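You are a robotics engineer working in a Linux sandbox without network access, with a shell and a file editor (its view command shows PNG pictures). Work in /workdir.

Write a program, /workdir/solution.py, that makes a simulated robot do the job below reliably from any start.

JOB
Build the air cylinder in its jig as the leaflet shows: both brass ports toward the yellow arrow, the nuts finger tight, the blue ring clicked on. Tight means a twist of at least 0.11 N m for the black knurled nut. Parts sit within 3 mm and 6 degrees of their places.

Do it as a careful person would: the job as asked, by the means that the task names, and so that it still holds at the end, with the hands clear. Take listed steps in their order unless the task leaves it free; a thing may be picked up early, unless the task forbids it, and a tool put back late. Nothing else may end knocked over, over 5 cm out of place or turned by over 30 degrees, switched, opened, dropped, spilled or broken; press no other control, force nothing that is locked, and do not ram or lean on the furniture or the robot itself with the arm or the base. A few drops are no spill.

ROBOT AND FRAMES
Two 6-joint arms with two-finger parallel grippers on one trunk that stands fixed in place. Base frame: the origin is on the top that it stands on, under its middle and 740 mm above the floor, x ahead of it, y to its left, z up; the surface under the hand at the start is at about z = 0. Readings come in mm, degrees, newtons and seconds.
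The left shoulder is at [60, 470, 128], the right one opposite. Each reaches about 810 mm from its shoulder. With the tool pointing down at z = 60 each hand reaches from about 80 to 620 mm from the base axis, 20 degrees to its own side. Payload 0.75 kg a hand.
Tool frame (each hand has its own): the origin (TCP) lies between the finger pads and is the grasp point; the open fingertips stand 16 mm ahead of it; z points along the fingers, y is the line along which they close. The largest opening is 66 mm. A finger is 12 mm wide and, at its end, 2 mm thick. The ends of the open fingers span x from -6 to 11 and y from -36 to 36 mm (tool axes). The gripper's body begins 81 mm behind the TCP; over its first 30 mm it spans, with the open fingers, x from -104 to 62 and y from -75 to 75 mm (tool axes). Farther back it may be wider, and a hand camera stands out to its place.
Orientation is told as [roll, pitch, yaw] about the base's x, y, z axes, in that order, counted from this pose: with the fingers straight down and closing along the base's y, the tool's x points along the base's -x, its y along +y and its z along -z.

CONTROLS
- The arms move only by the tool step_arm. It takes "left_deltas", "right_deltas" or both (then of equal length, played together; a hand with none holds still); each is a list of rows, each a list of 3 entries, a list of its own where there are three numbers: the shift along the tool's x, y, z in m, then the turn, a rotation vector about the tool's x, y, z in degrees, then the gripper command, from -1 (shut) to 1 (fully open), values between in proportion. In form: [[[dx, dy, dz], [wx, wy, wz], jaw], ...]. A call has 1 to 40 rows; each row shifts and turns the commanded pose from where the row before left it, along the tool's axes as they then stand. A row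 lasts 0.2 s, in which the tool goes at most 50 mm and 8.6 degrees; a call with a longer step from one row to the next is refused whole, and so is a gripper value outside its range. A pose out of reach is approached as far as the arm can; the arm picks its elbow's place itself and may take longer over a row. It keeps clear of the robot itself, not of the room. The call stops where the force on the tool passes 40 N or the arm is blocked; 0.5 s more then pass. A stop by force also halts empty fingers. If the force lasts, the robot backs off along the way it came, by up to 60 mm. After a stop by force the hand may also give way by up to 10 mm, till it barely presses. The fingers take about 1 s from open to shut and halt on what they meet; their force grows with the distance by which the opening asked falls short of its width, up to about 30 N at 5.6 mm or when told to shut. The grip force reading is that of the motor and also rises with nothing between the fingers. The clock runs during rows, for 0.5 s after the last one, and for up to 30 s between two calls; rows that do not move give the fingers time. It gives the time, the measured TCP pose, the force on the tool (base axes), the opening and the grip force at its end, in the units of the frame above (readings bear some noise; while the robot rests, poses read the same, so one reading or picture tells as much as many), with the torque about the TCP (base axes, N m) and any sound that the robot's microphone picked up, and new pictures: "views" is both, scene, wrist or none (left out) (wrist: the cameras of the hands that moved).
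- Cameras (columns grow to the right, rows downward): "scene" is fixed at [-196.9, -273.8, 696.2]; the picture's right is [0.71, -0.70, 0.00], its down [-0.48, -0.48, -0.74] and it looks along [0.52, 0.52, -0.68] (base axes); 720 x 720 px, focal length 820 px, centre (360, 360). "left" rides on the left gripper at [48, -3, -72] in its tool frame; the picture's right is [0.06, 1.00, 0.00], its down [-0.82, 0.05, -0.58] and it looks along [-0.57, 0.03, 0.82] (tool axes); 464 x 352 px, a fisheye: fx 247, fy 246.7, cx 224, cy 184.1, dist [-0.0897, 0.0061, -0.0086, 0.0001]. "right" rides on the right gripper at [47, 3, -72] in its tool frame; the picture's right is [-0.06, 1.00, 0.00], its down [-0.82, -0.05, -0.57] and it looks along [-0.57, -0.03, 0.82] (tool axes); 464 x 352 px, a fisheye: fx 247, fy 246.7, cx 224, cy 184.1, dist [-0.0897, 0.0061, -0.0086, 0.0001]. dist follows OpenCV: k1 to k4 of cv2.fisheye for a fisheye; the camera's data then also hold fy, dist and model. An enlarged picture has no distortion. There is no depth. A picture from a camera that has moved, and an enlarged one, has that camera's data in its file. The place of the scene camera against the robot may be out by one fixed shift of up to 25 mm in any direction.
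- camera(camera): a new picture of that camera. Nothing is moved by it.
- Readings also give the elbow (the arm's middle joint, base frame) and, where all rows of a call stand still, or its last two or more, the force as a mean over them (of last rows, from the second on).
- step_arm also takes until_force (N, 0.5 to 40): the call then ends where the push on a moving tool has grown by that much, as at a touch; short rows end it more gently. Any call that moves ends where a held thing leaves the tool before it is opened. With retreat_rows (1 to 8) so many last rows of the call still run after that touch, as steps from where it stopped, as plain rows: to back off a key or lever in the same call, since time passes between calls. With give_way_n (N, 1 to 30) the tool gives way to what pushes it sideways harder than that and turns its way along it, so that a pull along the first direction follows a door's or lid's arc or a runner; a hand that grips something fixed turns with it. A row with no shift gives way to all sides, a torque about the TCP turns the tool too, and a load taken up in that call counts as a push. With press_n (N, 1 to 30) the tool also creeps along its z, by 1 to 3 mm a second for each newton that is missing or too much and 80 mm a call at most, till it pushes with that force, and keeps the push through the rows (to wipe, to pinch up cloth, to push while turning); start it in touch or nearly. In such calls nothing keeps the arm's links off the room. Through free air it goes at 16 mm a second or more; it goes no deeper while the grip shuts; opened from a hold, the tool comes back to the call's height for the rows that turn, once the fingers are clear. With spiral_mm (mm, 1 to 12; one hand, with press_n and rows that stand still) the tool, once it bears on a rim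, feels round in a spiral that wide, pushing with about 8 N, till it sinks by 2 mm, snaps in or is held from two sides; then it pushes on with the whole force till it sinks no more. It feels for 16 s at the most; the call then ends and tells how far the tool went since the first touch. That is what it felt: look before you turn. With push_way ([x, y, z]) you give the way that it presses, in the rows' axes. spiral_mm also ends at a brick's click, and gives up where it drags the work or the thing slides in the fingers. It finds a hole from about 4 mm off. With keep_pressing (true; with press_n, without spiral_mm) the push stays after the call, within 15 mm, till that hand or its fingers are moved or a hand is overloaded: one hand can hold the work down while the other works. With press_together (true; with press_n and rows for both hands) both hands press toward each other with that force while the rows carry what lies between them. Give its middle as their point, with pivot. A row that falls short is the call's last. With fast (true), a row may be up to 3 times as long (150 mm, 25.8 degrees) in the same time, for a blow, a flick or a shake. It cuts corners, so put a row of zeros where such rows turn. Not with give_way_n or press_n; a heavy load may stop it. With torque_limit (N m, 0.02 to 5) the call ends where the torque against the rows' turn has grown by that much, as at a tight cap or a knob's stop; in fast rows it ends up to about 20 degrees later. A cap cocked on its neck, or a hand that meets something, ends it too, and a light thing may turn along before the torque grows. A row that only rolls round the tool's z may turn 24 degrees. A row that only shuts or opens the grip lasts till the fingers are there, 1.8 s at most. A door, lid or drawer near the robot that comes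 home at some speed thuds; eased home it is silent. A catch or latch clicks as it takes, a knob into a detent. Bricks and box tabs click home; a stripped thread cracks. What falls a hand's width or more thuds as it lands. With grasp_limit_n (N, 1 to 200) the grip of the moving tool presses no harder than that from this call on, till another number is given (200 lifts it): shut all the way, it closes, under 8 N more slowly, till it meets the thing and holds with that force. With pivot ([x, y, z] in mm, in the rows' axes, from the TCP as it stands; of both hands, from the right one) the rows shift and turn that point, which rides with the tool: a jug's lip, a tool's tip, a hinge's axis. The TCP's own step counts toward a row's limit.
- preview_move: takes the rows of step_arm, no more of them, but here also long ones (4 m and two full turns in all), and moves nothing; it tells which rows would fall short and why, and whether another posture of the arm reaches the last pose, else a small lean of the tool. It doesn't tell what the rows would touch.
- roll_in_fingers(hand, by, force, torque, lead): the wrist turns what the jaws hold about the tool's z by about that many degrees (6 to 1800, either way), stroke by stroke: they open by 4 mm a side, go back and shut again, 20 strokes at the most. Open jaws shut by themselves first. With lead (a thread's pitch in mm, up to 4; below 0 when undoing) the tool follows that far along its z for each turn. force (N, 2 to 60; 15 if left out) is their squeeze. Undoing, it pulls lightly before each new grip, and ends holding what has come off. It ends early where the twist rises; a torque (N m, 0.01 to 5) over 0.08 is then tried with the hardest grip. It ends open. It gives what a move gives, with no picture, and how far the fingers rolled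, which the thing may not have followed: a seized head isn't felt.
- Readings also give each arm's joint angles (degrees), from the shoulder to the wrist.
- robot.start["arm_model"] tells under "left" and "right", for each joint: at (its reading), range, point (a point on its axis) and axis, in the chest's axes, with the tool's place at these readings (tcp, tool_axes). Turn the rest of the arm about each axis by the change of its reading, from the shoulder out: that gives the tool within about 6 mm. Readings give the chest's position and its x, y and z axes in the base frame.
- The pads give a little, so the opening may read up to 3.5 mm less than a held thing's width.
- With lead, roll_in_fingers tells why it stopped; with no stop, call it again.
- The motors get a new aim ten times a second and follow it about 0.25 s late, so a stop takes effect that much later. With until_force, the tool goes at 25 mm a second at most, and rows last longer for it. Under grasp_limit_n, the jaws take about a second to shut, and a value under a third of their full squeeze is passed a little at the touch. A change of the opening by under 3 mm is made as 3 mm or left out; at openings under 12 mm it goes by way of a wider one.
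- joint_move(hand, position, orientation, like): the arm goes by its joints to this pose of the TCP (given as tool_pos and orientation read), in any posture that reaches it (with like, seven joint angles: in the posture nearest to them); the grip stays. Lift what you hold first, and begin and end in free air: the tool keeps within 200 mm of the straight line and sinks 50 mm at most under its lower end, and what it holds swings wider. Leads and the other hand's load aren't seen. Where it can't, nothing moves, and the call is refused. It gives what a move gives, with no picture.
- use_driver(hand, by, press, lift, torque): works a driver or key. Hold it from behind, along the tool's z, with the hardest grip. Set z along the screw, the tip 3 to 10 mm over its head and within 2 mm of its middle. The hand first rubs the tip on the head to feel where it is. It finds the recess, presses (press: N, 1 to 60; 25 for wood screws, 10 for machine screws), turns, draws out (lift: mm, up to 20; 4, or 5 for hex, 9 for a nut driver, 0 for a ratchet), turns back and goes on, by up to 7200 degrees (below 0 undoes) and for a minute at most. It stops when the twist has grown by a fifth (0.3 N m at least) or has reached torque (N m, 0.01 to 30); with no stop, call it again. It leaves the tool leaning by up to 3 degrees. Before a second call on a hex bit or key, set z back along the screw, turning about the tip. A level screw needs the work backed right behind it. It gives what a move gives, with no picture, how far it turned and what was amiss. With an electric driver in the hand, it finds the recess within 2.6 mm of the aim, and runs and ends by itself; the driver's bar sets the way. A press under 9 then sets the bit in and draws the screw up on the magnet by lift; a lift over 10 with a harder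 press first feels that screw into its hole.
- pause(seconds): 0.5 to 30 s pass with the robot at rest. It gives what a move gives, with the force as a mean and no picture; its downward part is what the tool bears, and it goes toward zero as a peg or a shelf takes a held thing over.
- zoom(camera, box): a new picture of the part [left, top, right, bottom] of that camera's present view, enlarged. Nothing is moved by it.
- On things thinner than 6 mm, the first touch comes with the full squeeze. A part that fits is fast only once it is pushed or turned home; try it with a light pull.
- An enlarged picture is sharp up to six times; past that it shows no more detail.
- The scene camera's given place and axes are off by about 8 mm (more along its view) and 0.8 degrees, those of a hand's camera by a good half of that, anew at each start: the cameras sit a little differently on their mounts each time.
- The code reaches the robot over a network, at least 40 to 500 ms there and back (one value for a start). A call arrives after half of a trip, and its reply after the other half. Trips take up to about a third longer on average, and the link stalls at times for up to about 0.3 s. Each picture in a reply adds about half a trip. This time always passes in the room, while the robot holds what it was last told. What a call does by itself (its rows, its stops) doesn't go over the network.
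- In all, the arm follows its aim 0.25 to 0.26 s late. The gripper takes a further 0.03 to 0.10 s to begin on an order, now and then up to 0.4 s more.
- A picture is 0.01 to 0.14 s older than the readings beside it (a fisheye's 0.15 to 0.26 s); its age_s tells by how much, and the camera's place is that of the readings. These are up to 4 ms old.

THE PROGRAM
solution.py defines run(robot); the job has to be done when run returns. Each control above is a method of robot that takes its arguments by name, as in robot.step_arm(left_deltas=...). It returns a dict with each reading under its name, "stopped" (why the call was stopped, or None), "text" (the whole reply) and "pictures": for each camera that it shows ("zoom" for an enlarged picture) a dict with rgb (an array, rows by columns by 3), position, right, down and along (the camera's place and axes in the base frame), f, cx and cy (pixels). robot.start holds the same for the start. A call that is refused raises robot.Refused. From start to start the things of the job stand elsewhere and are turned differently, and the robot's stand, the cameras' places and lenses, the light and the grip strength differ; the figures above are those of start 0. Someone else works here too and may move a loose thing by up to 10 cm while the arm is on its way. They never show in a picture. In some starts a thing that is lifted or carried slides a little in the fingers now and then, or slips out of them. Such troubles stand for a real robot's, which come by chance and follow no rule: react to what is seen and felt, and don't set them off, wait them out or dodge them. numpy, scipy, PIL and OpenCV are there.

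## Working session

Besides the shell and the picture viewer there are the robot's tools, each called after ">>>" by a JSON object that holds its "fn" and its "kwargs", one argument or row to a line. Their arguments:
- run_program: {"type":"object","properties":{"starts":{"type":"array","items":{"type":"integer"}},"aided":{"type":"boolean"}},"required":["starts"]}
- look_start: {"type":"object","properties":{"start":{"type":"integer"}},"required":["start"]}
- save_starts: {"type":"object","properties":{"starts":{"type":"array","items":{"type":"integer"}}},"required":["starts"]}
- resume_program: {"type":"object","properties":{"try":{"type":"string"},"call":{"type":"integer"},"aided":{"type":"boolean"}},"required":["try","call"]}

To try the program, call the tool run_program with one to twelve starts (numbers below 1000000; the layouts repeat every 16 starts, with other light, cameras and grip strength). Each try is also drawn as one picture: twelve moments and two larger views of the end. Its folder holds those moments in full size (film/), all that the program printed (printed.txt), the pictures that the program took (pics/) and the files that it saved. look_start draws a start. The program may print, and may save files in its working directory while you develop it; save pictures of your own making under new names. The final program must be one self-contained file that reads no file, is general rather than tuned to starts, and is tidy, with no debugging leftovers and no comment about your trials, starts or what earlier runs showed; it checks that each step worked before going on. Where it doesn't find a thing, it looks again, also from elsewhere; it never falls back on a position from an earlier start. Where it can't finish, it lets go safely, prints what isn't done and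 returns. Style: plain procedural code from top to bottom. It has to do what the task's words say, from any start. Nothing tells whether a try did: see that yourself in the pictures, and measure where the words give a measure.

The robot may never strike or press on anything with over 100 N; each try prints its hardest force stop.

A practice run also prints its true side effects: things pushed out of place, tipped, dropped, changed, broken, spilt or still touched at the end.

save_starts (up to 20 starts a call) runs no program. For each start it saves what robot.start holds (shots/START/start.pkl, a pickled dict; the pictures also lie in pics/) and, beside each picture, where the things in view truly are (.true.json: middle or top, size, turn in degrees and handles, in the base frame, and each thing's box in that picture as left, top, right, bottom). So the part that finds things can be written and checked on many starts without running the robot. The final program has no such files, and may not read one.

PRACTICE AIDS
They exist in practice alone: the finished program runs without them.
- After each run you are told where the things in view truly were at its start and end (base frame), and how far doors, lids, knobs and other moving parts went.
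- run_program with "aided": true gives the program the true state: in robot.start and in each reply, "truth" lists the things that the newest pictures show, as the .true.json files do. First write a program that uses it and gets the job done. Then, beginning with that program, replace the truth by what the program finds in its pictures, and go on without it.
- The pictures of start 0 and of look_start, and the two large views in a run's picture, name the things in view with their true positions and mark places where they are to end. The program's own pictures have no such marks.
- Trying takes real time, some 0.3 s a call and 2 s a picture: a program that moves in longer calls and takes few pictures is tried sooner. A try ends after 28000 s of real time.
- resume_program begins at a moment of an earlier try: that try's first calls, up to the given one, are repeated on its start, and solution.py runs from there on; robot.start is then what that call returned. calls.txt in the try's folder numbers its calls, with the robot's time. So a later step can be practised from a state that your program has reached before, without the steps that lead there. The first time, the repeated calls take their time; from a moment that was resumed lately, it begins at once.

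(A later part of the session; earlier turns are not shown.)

View /workdir/dev/out.png

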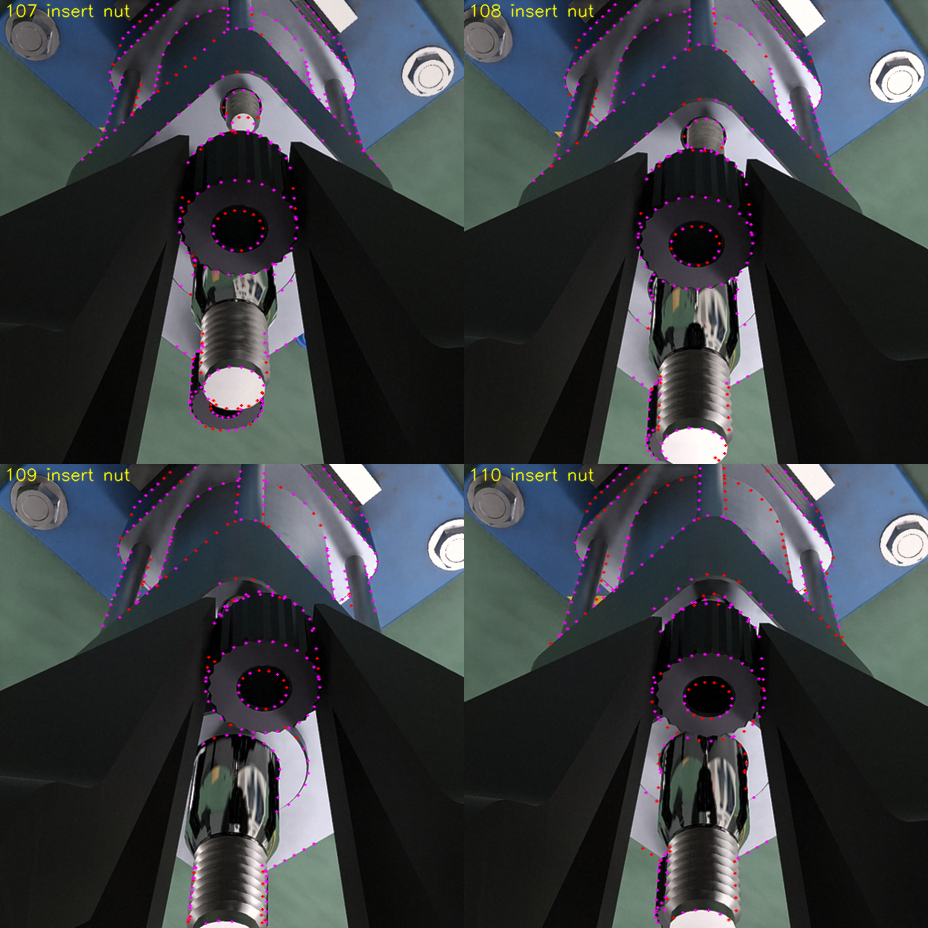

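```bash
cd /workdir && wc -l src/*.py dev/*.py
```

```text
   188 src/a_base.py
   152 src/b_shapes.py
   228 src/c_vision.py
   148 src/d_motion.py
    46 src/dev_hooks.py
   110 src/e_calibrate.py
   159 src/f_room.py
   259 src/g_survey.py
    91 src/h_plan.py
    97 src/i_handle.py
   221 src/j_build.py
   105 src/k_finish.py
    78 src/l_run.py
     7 dev/an3.py
    22 dev/armerr.py
    25 dev/armerr2.py
    41 dev/armfit.py
    12 dev/build.py
    25 dev/dims.py
    44 dev/exp1.py
    81 dev/exp2.py
    69 dev/exp3.py
    45 dev/fing.py
    28 dev/fric.py
    25 dev/kin.py
    17 dev/mont.py
    23 dev/off.py
    41 dev/prof.py
    16 dev/rect.py
    12 dev/shots.py
    18 dev/t_cal.py
    10 dev/t_col.py
    12 dev/t_col2.py
    25 dev/t_det.py
    10 dev/t_fake.py
    16 dev/t_grip.py
    23 dev/t_hyst.py
    22 dev/t_hyst2.py
    21 dev/t_plan.py
    11 dev/t_scale.py
     6 dev/truth.py
   147 dev/vis0.py
    12 dev/x_grip.py
     7 dev/x_guard.py
    33 dev/x_hyst.py
    10 dev/x_main.py
    31 dev/x_nut.py
    16 dev/x_nut2.py
    25 dev/x_nut3.py
    27 dev/x_nut4.py
    22 dev/x_nut5.py
    11 dev/x_res.py
    26 dev/x_ring.py
    18 dev/x_ring2.py
     7 dev/x_survey.py
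    11 dev/x_t.py
    25 dev/x_two.py
    17 dev/x_util.py
  3034 total
```

```bash
cd /workdir && cat src/a_base.py src/b_shapes.py
```

```text
"""Builds the tie-rod air cylinder in its jig.

Lengths are in mm and angles in radians unless a name or a remark says otherwise. A pose is a
4 x 4 matrix. A part's frame has its origin in the middle of its foot and its port toward -x.
"""
import itertools
import pickle  #dev
import time  #dev

import cv2
import numpy as np
from scipy.spatial import ConvexHull
from scipy.spatial.transform import Rotation

DEG = np.pi / 180
HANDS = ("left", "right")
CORNERS = ((1, 1), (-1, 1), (-1, -1), (1, -1))
inv = np.linalg.inv
norm = np.linalg.norm


class Trouble(Exception):
    """A step did not work out."""


# ---------------------------------------------------------------- poses

def turn(axis, angle):
    """The pose that turns by angle about the x (0), y (1) or z (2) axis."""
    pose = np.eye(4)
    i, j = (axis + 1) % 3, (axis + 2) % 3
    pose[i, i] = pose[j, j] = np.cos(angle)
    pose[j, i] = np.sin(angle)
    pose[i, j] = -pose[j, i]
    return pose


def at(x=0.0, y=0.0, z=0.0, yaw=0.0):
    pose = turn(2, yaw)
    pose[:3, 3] = x, y, z
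    return pose


def nudge(step):
    """The pose given by a shift and a rotation vector."""
    pose = at(*step[:3])
    pose[:3, :3] = cv2.Rodrigues(np.array(step[3:], float))[0]
    return pose


def rotvec(matrix):
    axis = np.array([matrix[2, 1] - matrix[1, 2], matrix[0, 2] - matrix[2, 0], matrix[1, 0] - matrix[0, 1]])
    size = np.sqrt(axis @ axis) + 1e-15
    return axis * np.arctan2(size, matrix[0, 0] + matrix[1, 1] + matrix[2, 2] - 1) / size


def offset(pose, origin):
    """Shift and rotation vector that lead from origin to pose, along the base's axes."""
    return np.concatenate([pose[:3, 3] - origin[:3, 3], rotvec(pose[:3, :3] @ origin[:3, :3].T)])


def carry(pose, points):
    return np.asarray(points, float) @ pose[:3, :3].T + pose[:3, 3]


def yaw_of(pose):
    return np.arctan2(pose[1, 0], pose[0, 0])


def tilt_of(pose):
    return np.arccos(np.clip(pose[2, 2], -1, 1))


def wrap(angle):
    return (angle + np.pi) % (2 * np.pi) - np.pi


def apart(a, b):
    """The level distance between two poses."""
    return norm(a[:2, 3] - b[:2, 3])


def raised(pose, height):
    return at(z=height) @ pose


DOWN = turn(1, np.pi)


# ---------------------------------------------------------------- arm kinematics

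SHOULDER = {"left": np.array([60, 470, 128.1]), "right": np.array([60, -470, 128.1])}
MIRROR = {"left": np.array([-1, 1, 1, -1, 1, -1]), "right": np.ones(6)}
ELBOW_OUT, UPPER_ARM, FOREARM, WRIST_TO_TCP = 59.55, 300.0, 300.0, 199.9
JOINT_LOW = np.array([-170, -95, 22, -120, 15, -170]) * DEG
JOINT_HIGH = np.array([170, 66, 170, 120, 121, 170]) * DEG

# What the readings miss: joint offsets, the shoulder's place and lean, the sag of three joints
# and the camera's seat on the gripper. FLAW_SIZE is how large each usually is.
FLAW_SIZE = np.r_[np.array([1, 1, 1, 2.5, 2.5, 2.5]) * DEG, 8, 8, 8, np.array([.3, .3, .5, .5, .3]) * DEG,
                  4, 4, 4, np.full(3, .4 * DEG)]
USUAL_SAG = np.array([-.7, -.35, 0]) * DEG

ARM = {}    # for each hand: joints, commanded pose, jaws, calibration and load
WORLD = {}  # the jig's pose, the parts, and where the wall, the leaflet and low clutter are


def forward(hand, q):
    return (at(*SHOULDER[hand], q[0]) @ turn(1, q[1]) @ at(ELBOW_OUT, 0, UPPER_ARM) @ turn(1, q[2])
            @ at(0, 0, FOREARM, q[3]) @ turn(1, q[4]) @ at(0, 0, WRIST_TO_TCP, q[5]))


def inverse(hand, pose):
    """The elbow-up joints for a pose as it would be read, or None if it is too far."""
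    wrist = pose[:3, 3] - WRIST_TO_TCP * pose[:3, 2] - SHOULDER[hand]
    upper, crook = np.hypot(ELBOW_OUT, UPPER_ARM), np.arctan2(ELBOW_OUT, UPPER_ARM)
    cosine = (wrist @ wrist - upper ** 2 - FOREARM ** 2) / (2 * upper * FOREARM)
    if abs(cosine) > 1:
        return None
    bend = np.arccos(cosine)
    waist = np.arctan2(wrist[1], wrist[0])
    shoulder = (np.arctan2(np.hypot(*wrist[:2]), wrist[2]) - crook
                - np.arctan2(FOREARM * np.sin(bend), upper + FOREARM * cosine))
    rest = (turn(2, waist) @ turn(1, shoulder + bend + crook))[:3, :3].T @ pose[:3, :3]
    return np.array([waist, shoulder, bend + crook, np.arctan2(rest[1, 2], rest[0, 2]),
                     np.arccos(np.clip(rest[2, 2], -1, 1)), np.arctan2(rest[2, 1], -rest[2, 0])])


def own_weight(q):
    """How much of the arm's weight each joint bears, as a share of the most it ever does."""
    fore, tool = np.sin(q[1] + q[2]), np.sin(q[1] + q[2] + q[4])
    return np.array([0, .6 * np.sin(q[1] + .2) + .4 * fore + .1 * tool, fore + .25 * tool, 0, tool, 0])


def joint_error(q, flaws):
    """How far the joints truly stand from their readings q."""
    error = flaws[:6].copy()
    error[[1, 2, 4]] += (flaws[11:14] + USUAL_SAG) * (own_weight(q)[[1, 2, 4]] - [.7, 1, 0])
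    return error


def stand_error(hand, flaws):
    return nudge([*(SHOULDER[hand] + flaws[6:9]), *flaws[9:11], 0]) @ at(*-SHOULDER[hand])


def true_pose(hand, q, flaws=None):
    """Where the tool truly is when the joints read q."""
    flaws = ARM[hand]["flaws"] if flaws is None else flaws
    return stand_error(hand, flaws) @ forward(hand, q + joint_error(q, flaws))


def joints_for(hand, pose):
    """The joint readings at which the tool truly is at pose, or None if it is out of reach."""
    flaws = ARM[hand]["flaws"]
    q = bent = inverse(hand, inv(stand_error(hand, flaws)) @ pose)
    if bent is None:
        return None
    for _ in range(3):
        q = bent - joint_error(q, flaws)
    behind = SHOULDER[hand][1] + UPPER_ARM * np.sin(q[0]) * np.sin(q[1])
    return q if (q > JOINT_LOW).all() and (q < JOINT_HIGH).all() and behind < WORLD["wall"] else None


def camera_seat(hand, flaws=None):
    """The pose of a hand's camera in its tool frame."""
    flaws = ARM[hand]["flaws"] if flaws is None else flaws
    return at(*flaws[14:17]) @ ARM[hand]["seat"] @ nudge([0, 0, 0, *flaws[17:20]])


def tool_pose(hand):
    return true_pose(hand, ARM[hand]["q"])


def read_pose(reply, hand):
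    pose = at(*reply[hand + "_tool_pos"])
    pose[:3, :3] = Rotation.from_euler("xyz", reply[hand + "_orientation"], degrees=True).as_matrix()
    return pose @ DOWN


def read_joints(reply, hand):
    """The joint angles, sharpened with the reading of the tool's pose."""
    q = np.delete(reply[hand + "_joint angles"], 2) * MIRROR[hand] * DEG
    pose = forward(hand, q)
    slopes = np.array([offset(forward(hand, q + 1e-5 * unit), pose) / 1e-5 for unit in np.eye(6)]).T
    trust = 1 / np.r_[np.full(3, .12), np.full(3, .045 * DEG)]
    rows = np.vstack([slopes * trust[:, None], np.eye(6) / (.04 * DEG)])
    misses = np.r_[offset(read_pose(reply, hand), pose) * trust, np.zeros(6)]
    return q + np.linalg.lstsq(rows, misses, rcond=None)[0]
# ---------------------------------------------------------------- shapes
# A shape has edges (rows of a point and its tangent), upright tubes whose outline depends on the
# view (x, y, radius, foot, top), and solids that hide what lies behind them: convex blocks (rows
# of planes) and upright rounds (x, y, bore radius, radius, foot, top).

ROD_OUT, ROD_TOP = 22.0, 120.0
PLATE_TOP, CAP_THICK, SPIGOT, BARREL_LONG, PISTON_LONG = 10.0, 24.0, 5.0, 64.0, 123.0
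NUT_TALL = 16.0


def line(start, end, count):
    start, way = np.array(start, float), np.subtract(end, start, dtype=float)
    return np.c_[start + (np.arange(count)[:, None] + .5) / count * way, np.tile(way / norm(way), (count, 1))]


def circle(radius, z, count, x=0.0, y=0.0):
    angle = (np.arange(count) + .5) * 2 * np.pi / count
    cos, sin = np.cos(angle), np.sin(angle)
    return np.c_[x + radius * cos, y + radius * sin, np.full(count, z), -sin, cos, np.zeros(count)]


def outline(corners, count):
    return np.vstack([line(a, b, count) for a, b in zip(corners, corners[1:] + corners[:1])])


def moved(pose, edges):
    return np.c_[carry(pose, edges[:, :3]), edges[:, 3:] @ pose[:3, :3].T]


def fourfold(*edges):
    return np.vstack([moved(turn(2, k * np.pi / 2), np.vstack(edges)) for k in range(4)])


def hull(points):
    return np.unique(ConvexHull(points).equations.round(6), axis=0)


def box(xs, ys, zs):
    return hull(list(itertools.product(xs, ys, zs)))


def shape(edges, tubes=(), blocks=(), rounds=()):
    return {"edges": np.vstack(edges), "tubes": list(tubes), "blocks": list(blocks), "rounds": list(rounds)}


def cap_outline(z):
    return fourfold(line([28.9, -22, z], [28.9, 22, z], 16), circle(6.9, z, 16, 22, 22)[:4])


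def cap_block(foot):
    rim = fourfold(circle(7, 0, 8, 22, 22)[:2], line([29, -44, 0], [29, 44, 0], 2))[:, :2]
    return hull([[x, y, z] for x, y in rim for z in (foot, foot + CAP_THICK)])


def finger_shape(gap):
    edges, blocks = [], []
    for side in (1, -1):
        def point(x, y, z):
            return [x, side * (gap / 2 + y - .1), z]
        edges += [line(point(9.57, 0, 16), point(-.44, 0, 16), 10),
                  line(point(-.44, 0, 16), point(-10.76, 2.86, -14), 20),
                  line(point(9.57, 1.62, 16), point(13.3, 11, -4), 20)]
        blocks.append(hull([point(x, y, 17) for x in (-1.5, 10.5) for y in (0, 3)]
                           + [point(x, y, -64) for x in (-29, 27) for y in (3, 44)]))
    return shape(edges, blocks=blocks)


RODS = [(a * ROD_OUT, b * ROD_OUT) for a, b in CORNERS]
PLATE = np.array([55.4, 59.4])
BOLTS = [(a * 44.95, b * 48.95) for a, b in CORNERS]
SHAPES = {
    "jig": shape(
        [outline([[*(PLATE * corner), PLATE_TOP] for corner in CORNERS], 24),
         outline([[-39.7, 0, PLATE_TOP], [-54, 12.3, PLATE_TOP], [-54, -12.3, PLATE_TOP]], 8),
         fourfold(outline([[35 + 3.58 * a, 16.1 * b, 17.8] for a, b in CORNERS], 6),
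                  line([29.45, -16, 15.6], [29.45, 16, 15.6], 6)),
         *[circle(8.75, 11.6, 18, x, y) for x, y in BOLTS]],
        blocks=[box((-PLATE[0], PLATE[0]), (-PLATE[1], PLATE[1]), (0, PLATE_TOP))],
        rounds=[(x, y, 0, 6.5, 0, 17) for x, y in BOLTS]),
    "end cap": shape(
        [cap_outline(23.6), cap_outline(0), circle(17.8, 29, 36), circle(19.7, 27, 36),
         *[circle(2.05, ROD_TOP, 8, x, y) for x, y in RODS]],
        tubes=[(x, y, 2.92, CAP_THICK, ROD_TOP - 3) for x, y in RODS],
        blocks=[cap_block(0)],
        rounds=[(0, 0, 0, 19.7, 0, 27)] + [(x, y, 0, 3, 0, ROD_TOP - 1.5) for x, y in RODS]),
    "barrel": shape(
        [circle(22.9, BARREL_LONG - .2, 48), circle(20.4, BARREL_LONG - .2, 48), circle(23, 0, 36)],
        tubes=[(0, 0, 23, 0, BARREL_LONG)],
        rounds=[(0, 0, 20.2, 23, 0, BARREL_LONG)]),
    "piston": shape(
        [circle(18.9, 16.8, 36), circle(7.98, 16.8, 14), circle(4.9, PISTON_LONG, 16),
         *[circle(19.65, z, 24) for z in (2, 4.6, 11.1, 13.7)]],
        tubes=[(0, 0, 19.65, 1, 16), (0, 0, 7.98, 17, 96), (0, 0, 5.5, 109, PISTON_LONG - 2)],
        rounds=[(0, 0, 0, 19.65, 0, 16), (0, 0, 0, 8, 0, 101), (0, 0, 0, 5.5, 0, PISTON_LONG - 1)]),
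    "front cap": shape(
        [cap_outline(28.8), cap_outline(SPIGOT), circle(13.8, 32, 28), circle(8.45, 32, 22),
         *[circle(3.46, 29, 12, x, y) for x, y in RODS]],
        blocks=[cap_block(SPIGOT)],
        rounds=[(0, 0, 0, 13.8, 0, 32)]),
    "ring": shape(
        [circle(13, 0, 30), circle(13, 8.2, 30), circle(11, 9, 16), circle(8.2, 11, 26), circle(8.25, .1, 20)],
        tubes=[(0, 0, 13, 0, 8.2)],
        rounds=[(0, 0, 8.2, 13, 0, 8.2), (0, 0, 8.2, 9.2, 0, 10.9)]),
    "nut": shape(
        [circle(7.9, 15.8, 28), circle(7.9, 3.4, 28), circle(6.5, 0, 20), circle(3.35, NUT_TALL, 16)],
        tubes=[(0, 0, 7.9, 3.4, NUT_TALL)],
        rounds=[(0, 0, 0, 7.9, 3.4, NUT_TALL), (0, 0, 0, 6.5, 0, NUT_TALL)]),
}
TALL = {kind: solid["edges"][:, 2].max() for kind, solid in SHAPES.items()}
WIDE = {kind: norm(solid["edges"][:, :2], axis=1).max() for kind, solid in SHAPES.items()}


def hidden(points, eye, solid):
    """Which points a shape hides from the eye; all are given in the shape's frame."""
    skin = .35
    ray = eye - points
    ray /= norm(ray, axis=1)[:, None]
    ray[np.abs(ray) < 1e-9] = 1e-9
    hit = np.zeros(len(points), bool)
    for planes in solid["blocks"]:
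        closing = ray @ planes[:, :3].T + 1e-12
        reach = -(points @ planes[:, :3].T + planes[:, 3] + skin) / closing
        hit |= np.where(closing < 0, reach, 0).max(1).clip(0) < np.where(closing > 0, reach, np.inf).min(1)
    level = (ray[:, :2] ** 2).sum(1)
    for x, y, bore, radius, foot, top in solid["rounds"]:
        ends = (np.array([[foot + skin], [top - skin]]) - points[:, 2]) / ray[:, 2]
        beside = points[:, :2] - [x, y]
        nearest = -(beside * ray[:, :2]).sum(1) / level
        miss = (beside ** 2).sum(1) / level - nearest ** 2
        half = np.sqrt(((radius - skin) ** 2 / level - miss).clip(0))
        enter, leave = np.maximum(ends.min(0), nearest - half).clip(0), np.minimum(ends.max(0), nearest + half)
        inner = np.sqrt(((bore + skin) ** 2 / level - miss).clip(0)) if bore else -np.inf
        hit |= (enter < leave) & ((enter < nearest - inner) | (leave > nearest + inner))
    return hit


def seen_edges(solid, pose, eye, others=()):
    """The edges of a shape, in its frame, that the eye can see past the other (shape, pose) pairs."""
    local = carry(inv(pose), eye)
    edges = [solid["edges"]]
    for x, y, radius, foot, top in solid["tubes"]:
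        toward = np.arctan2(local[1] - y, local[0] - x)
        half = np.arccos(min(1, radius / (np.hypot(local[0] - x, local[1] - y) + 1e-9)))
        for angle in (toward + half, toward - half):
            side = [x + radius * np.cos(angle), y + radius * np.sin(angle)]
            edges.append(line(side + [foot], side + [top], int(3 + (top - foot) / 6)))
    edges = np.vstack(edges)
    edges = edges[~hidden(edges[:, :3], local, solid)]
    for other, place in others:
        back = inv(place)
        edges = edges[~hidden(carry(back @ pose, edges[:, :3]), carry(back, eye), other)]
    return edges
```

```bash
cd /workdir && cat src/d_motion.py
```

```text
# ---------------------------------------------------------------- moving the arms
# Each joint is a spring that droops under the arm's weight and sticks until its command leads it by
# about SLACK. Commands are therefore worked out joint by joint: a moving joint is led by its slack,
# and a brief shiver centres it.

STIFFNESS = np.array([43, 265, 227, 10.4, 37, 10.4])    # N m a radian
DROOP = np.array([0, 1.5, .6, 0, 0, 0]) * DEG
SLACK = np.array([.26, .62, .5, .22, .17, .22]) * DEG
SHIVER = np.outer((1.5, -1.5, 1.4, -1.4, 1.2, -1.2, .7, 0), SLACK)
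WIDEST = 66.0


def take_readings(reply, anew=()):
    """Notes a reply's readings; the hands in anew are now commanded to where they stand."""
    DEV["t"] = reply["time"]  #dev
    DEV["reply"] = reply  #dev
    for hand in HANDS:
        arm = ARM[hand]
        arm["q"], arm["gap"] = read_joints(reply, hand), reply[hand + "_finger_gap"]
        arm["push"], arm["torque"] = reply[hand + "_contact_force"][2], reply[hand + "_torque"][2]
        if hand in anew:
            arm["command"] = forward(hand, arm["q"])


def wake(robot):
    DEV["live"] = hasattr(robot, "zoom")  #dev
    WORLD.update(jig=None, wall=555.0, leaflet=np.full(len(TABLE_Y), 420.0), parts=[],
                 clutter=np.full((len(TABLE_X), len(TABLE_Y)), 100.0))
    for hand in HANDS:
        lens = robot.start["pictures"][hand]
        seat = inv(read_pose(robot.start, hand)) @ camera_pose(lens)
        seat[:3, 3] = 47.5, -3 if hand == "left" else 3, -72
        ARM[hand] = {"seat": seat, "flaws": np.zeros(len(FLAW_SIZE)), "opening": WIDEST, "held": None,
                     "bias": np.zeros(6), "lead": np.zeros(6), "aim": read_joints(robot.start, hand),
                     "lens": lens, "tint": top_tint(lens["rgb"])}
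    take_readings(robot.start)
    for hand in HANDS:
        ARM[hand]["command"] = order(hand, ARM[hand]["q"])


def order(hand, q, extra=0.0):
    """The pose to command for the joints to come to q."""
    return forward(hand, q - DROOP * own_weight(q) + ARM[hand]["bias"] + extra)


def command(robot, hand, poses, openings=None):
    """Plays commanded poses, one a row, with an opening for each or with the present one."""
    arm, rows = ARM[hand], []
    for pose, opening in zip(poses, openings or itertools.repeat(arm["opening"])):
        step = offset(inv(arm["command"]) @ pose, np.eye(4)).round(9)
        most = 8.4 * DEG if step[:5].any() else 23.9 * DEG
        parts = int(max(norm(step[:3]) / 48, norm(step[3:]) / most)) + 1
        for k in range(parts):
            shift = nudge(step * k / parts)[:3, :3].T @ step[:3] / parts
            rows.append([(shift / 1000).tolist(), (step[3:] / parts / DEG).tolist(), 2 * opening / WIDEST - 1])
        arm["command"], arm["opening"] = pose, opening
    for first in range(0, len(rows), 40):
        reply = robot.step_arm(**{hand + "_deltas": rows[first:first + 40]})
        take_readings(reply, [hand] if reply["stopped"] else [])
        dev_call(hand, reply, {})  #dev
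        if reply["stopped"]:
            arm["lead"], arm["aim"] = np.zeros(6), arm["q"]
            raise Trouble(f"the {hand} hand was {reply['stopped']}")
        if arm["held"] and arm["gap"] < arm["held"]["gap"] - 6.5:
            raise Trouble(f"the {arm['held']['kind']} has left the fingers")


def way_to(hand, goal, pace, first=None):
    """Joint angles on the straight way to a true pose, pace mm or a like turn apart."""
    first, last = ARM[hand]["q"] if first is None else first, joints_for(hand, goal)
    if last is None:
        raise Trouble(f"the {hand} hand cannot reach that far")
    start, end = true_pose(hand, first)[:3, 3], goal[:3, 3]
    spin = (last - first)[5] - (last - first)[0]
    count = int(max(norm(end - start) / pace, np.abs(np.r_[last - first, spin]).max() / (8 * DEG))) + 1
    joints = []
    for share in np.arange(1, count) / count:
        plain = first + share * (last - first)
        pose = true_pose(hand, plain)
        pose[:3, 3] = start + share * (end - start)
        q = joints_for(hand, pose)
        joints.append(plain if q is None else q)
    return joints + [last]


def follow(robot, hand, joints, ending=SHIVER):
    """Leads the arm through a list of joint angles, and ends with rows of offsets from the last."""
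    arm, poses = ARM[hand], []
    last, lead = arm["q"], arm["lead"]
    for q in joints:
        lead = (lead + (q - last) / (.25 * DEG)).clip(-1, 1)
        poses.append(order(hand, q, lead * SLACK))
        last = q
    arm["lead"], arm["aim"] = lead * (ending is not SHIVER), last
    command(robot, hand, poses + [order(hand, last, extra) for extra in ending])


def glide(robot, hand, goal, pace=8.0):
    """Moves the tool straight to a true pose."""
    follow(robot, hand, way_to(hand, goal, pace))


def settle(robot, hand, goal, level, height=1.5, tip=(0, 0, 16), tries=7):
    """Corrects the command till the point tip of the tool is that near its goal."""
    arm, wanted = ARM[hand], joints_for(hand, goal)
    if wanted is None:
        raise Trouble(f"the {hand} hand cannot reach that far")
    for attempt in range(tries):
        miss = carry(tool_pose(hand), tip) - carry(goal, tip)
        lean = norm(offset(tool_pose(hand), goal)[3:])
        ease = 1 + .1 * attempt
        if norm(miss[:2]) < level * ease and abs(miss[2]) < height * ease and lean < DEG:
            break
        gain = 0 if arm["lead"].any() else .9 if attempt < 2 else .55
        arm["bias"] = (arm["bias"] + gain * (arm["aim"] - arm["q"])).clip(-4 * DEG, 4 * DEG)
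        arm["lead"], arm["aim"] = np.zeros(6), wanted
        command(robot, hand, [order(hand, wanted, extra) for extra in SHIVER])
    dev_print("   settle", hand, attempt, (carry(tool_pose(hand), tip) - carry(goal, tip)).round(2), round(lean / DEG, 2))  #dev


def press(robot, hand, goal, force, tip):
    """Lowers the tool toward a true pose and bears straight down on its point tip with about that force.

    The joints that bear no load shiver meanwhile, so that a chamfer can guide the tool.
    Gives the height at which the point has come to rest.
    """
    joints = way_to(hand, goal, 3)
    heights = [carry(forward(hand, joints[-1] + 1e-5 * unit), tip)[2] for unit in np.eye(7, 6)]
    levers = (heights[6] - np.array(heights[:6])) / 1e-5 / 1000
    bearing = np.abs(levers) > .1
    forces = np.r_[np.linspace(0, force, int(force / 3) + 2)[1:], np.full(len(SHIVER) - 2, force)]
    shivers = np.resize(SHIVER[:2], (len(forces), 6))
    shivers[-3:] = SHIVER[-3:]
    ending = np.outer(forces, levers / STIFFNESS) + np.where(bearing, np.sign(levers) * SLACK, shivers)
    follow(robot, hand, joints, ending)
    dev_print("   press", force, "F", DEV["reply"][hand + "_contact_force"], (carry(tool_pose(hand), tip) - carry(goal, tip)).round(2))  #dev
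    return carry(tool_pose(hand), tip)[2]


def relax(robot, hand):
    """Takes the push off whatever the hand bears on."""
    arm = ARM[hand]
    arm["lead"], arm["aim"] = np.zeros(6), arm["q"]
    command(robot, hand, [order(hand, arm["q"])])


def set_jaws(robot, hand, opening):
    command(robot, hand, [ARM[hand]["command"]] * 2, [opening] * 2)
```

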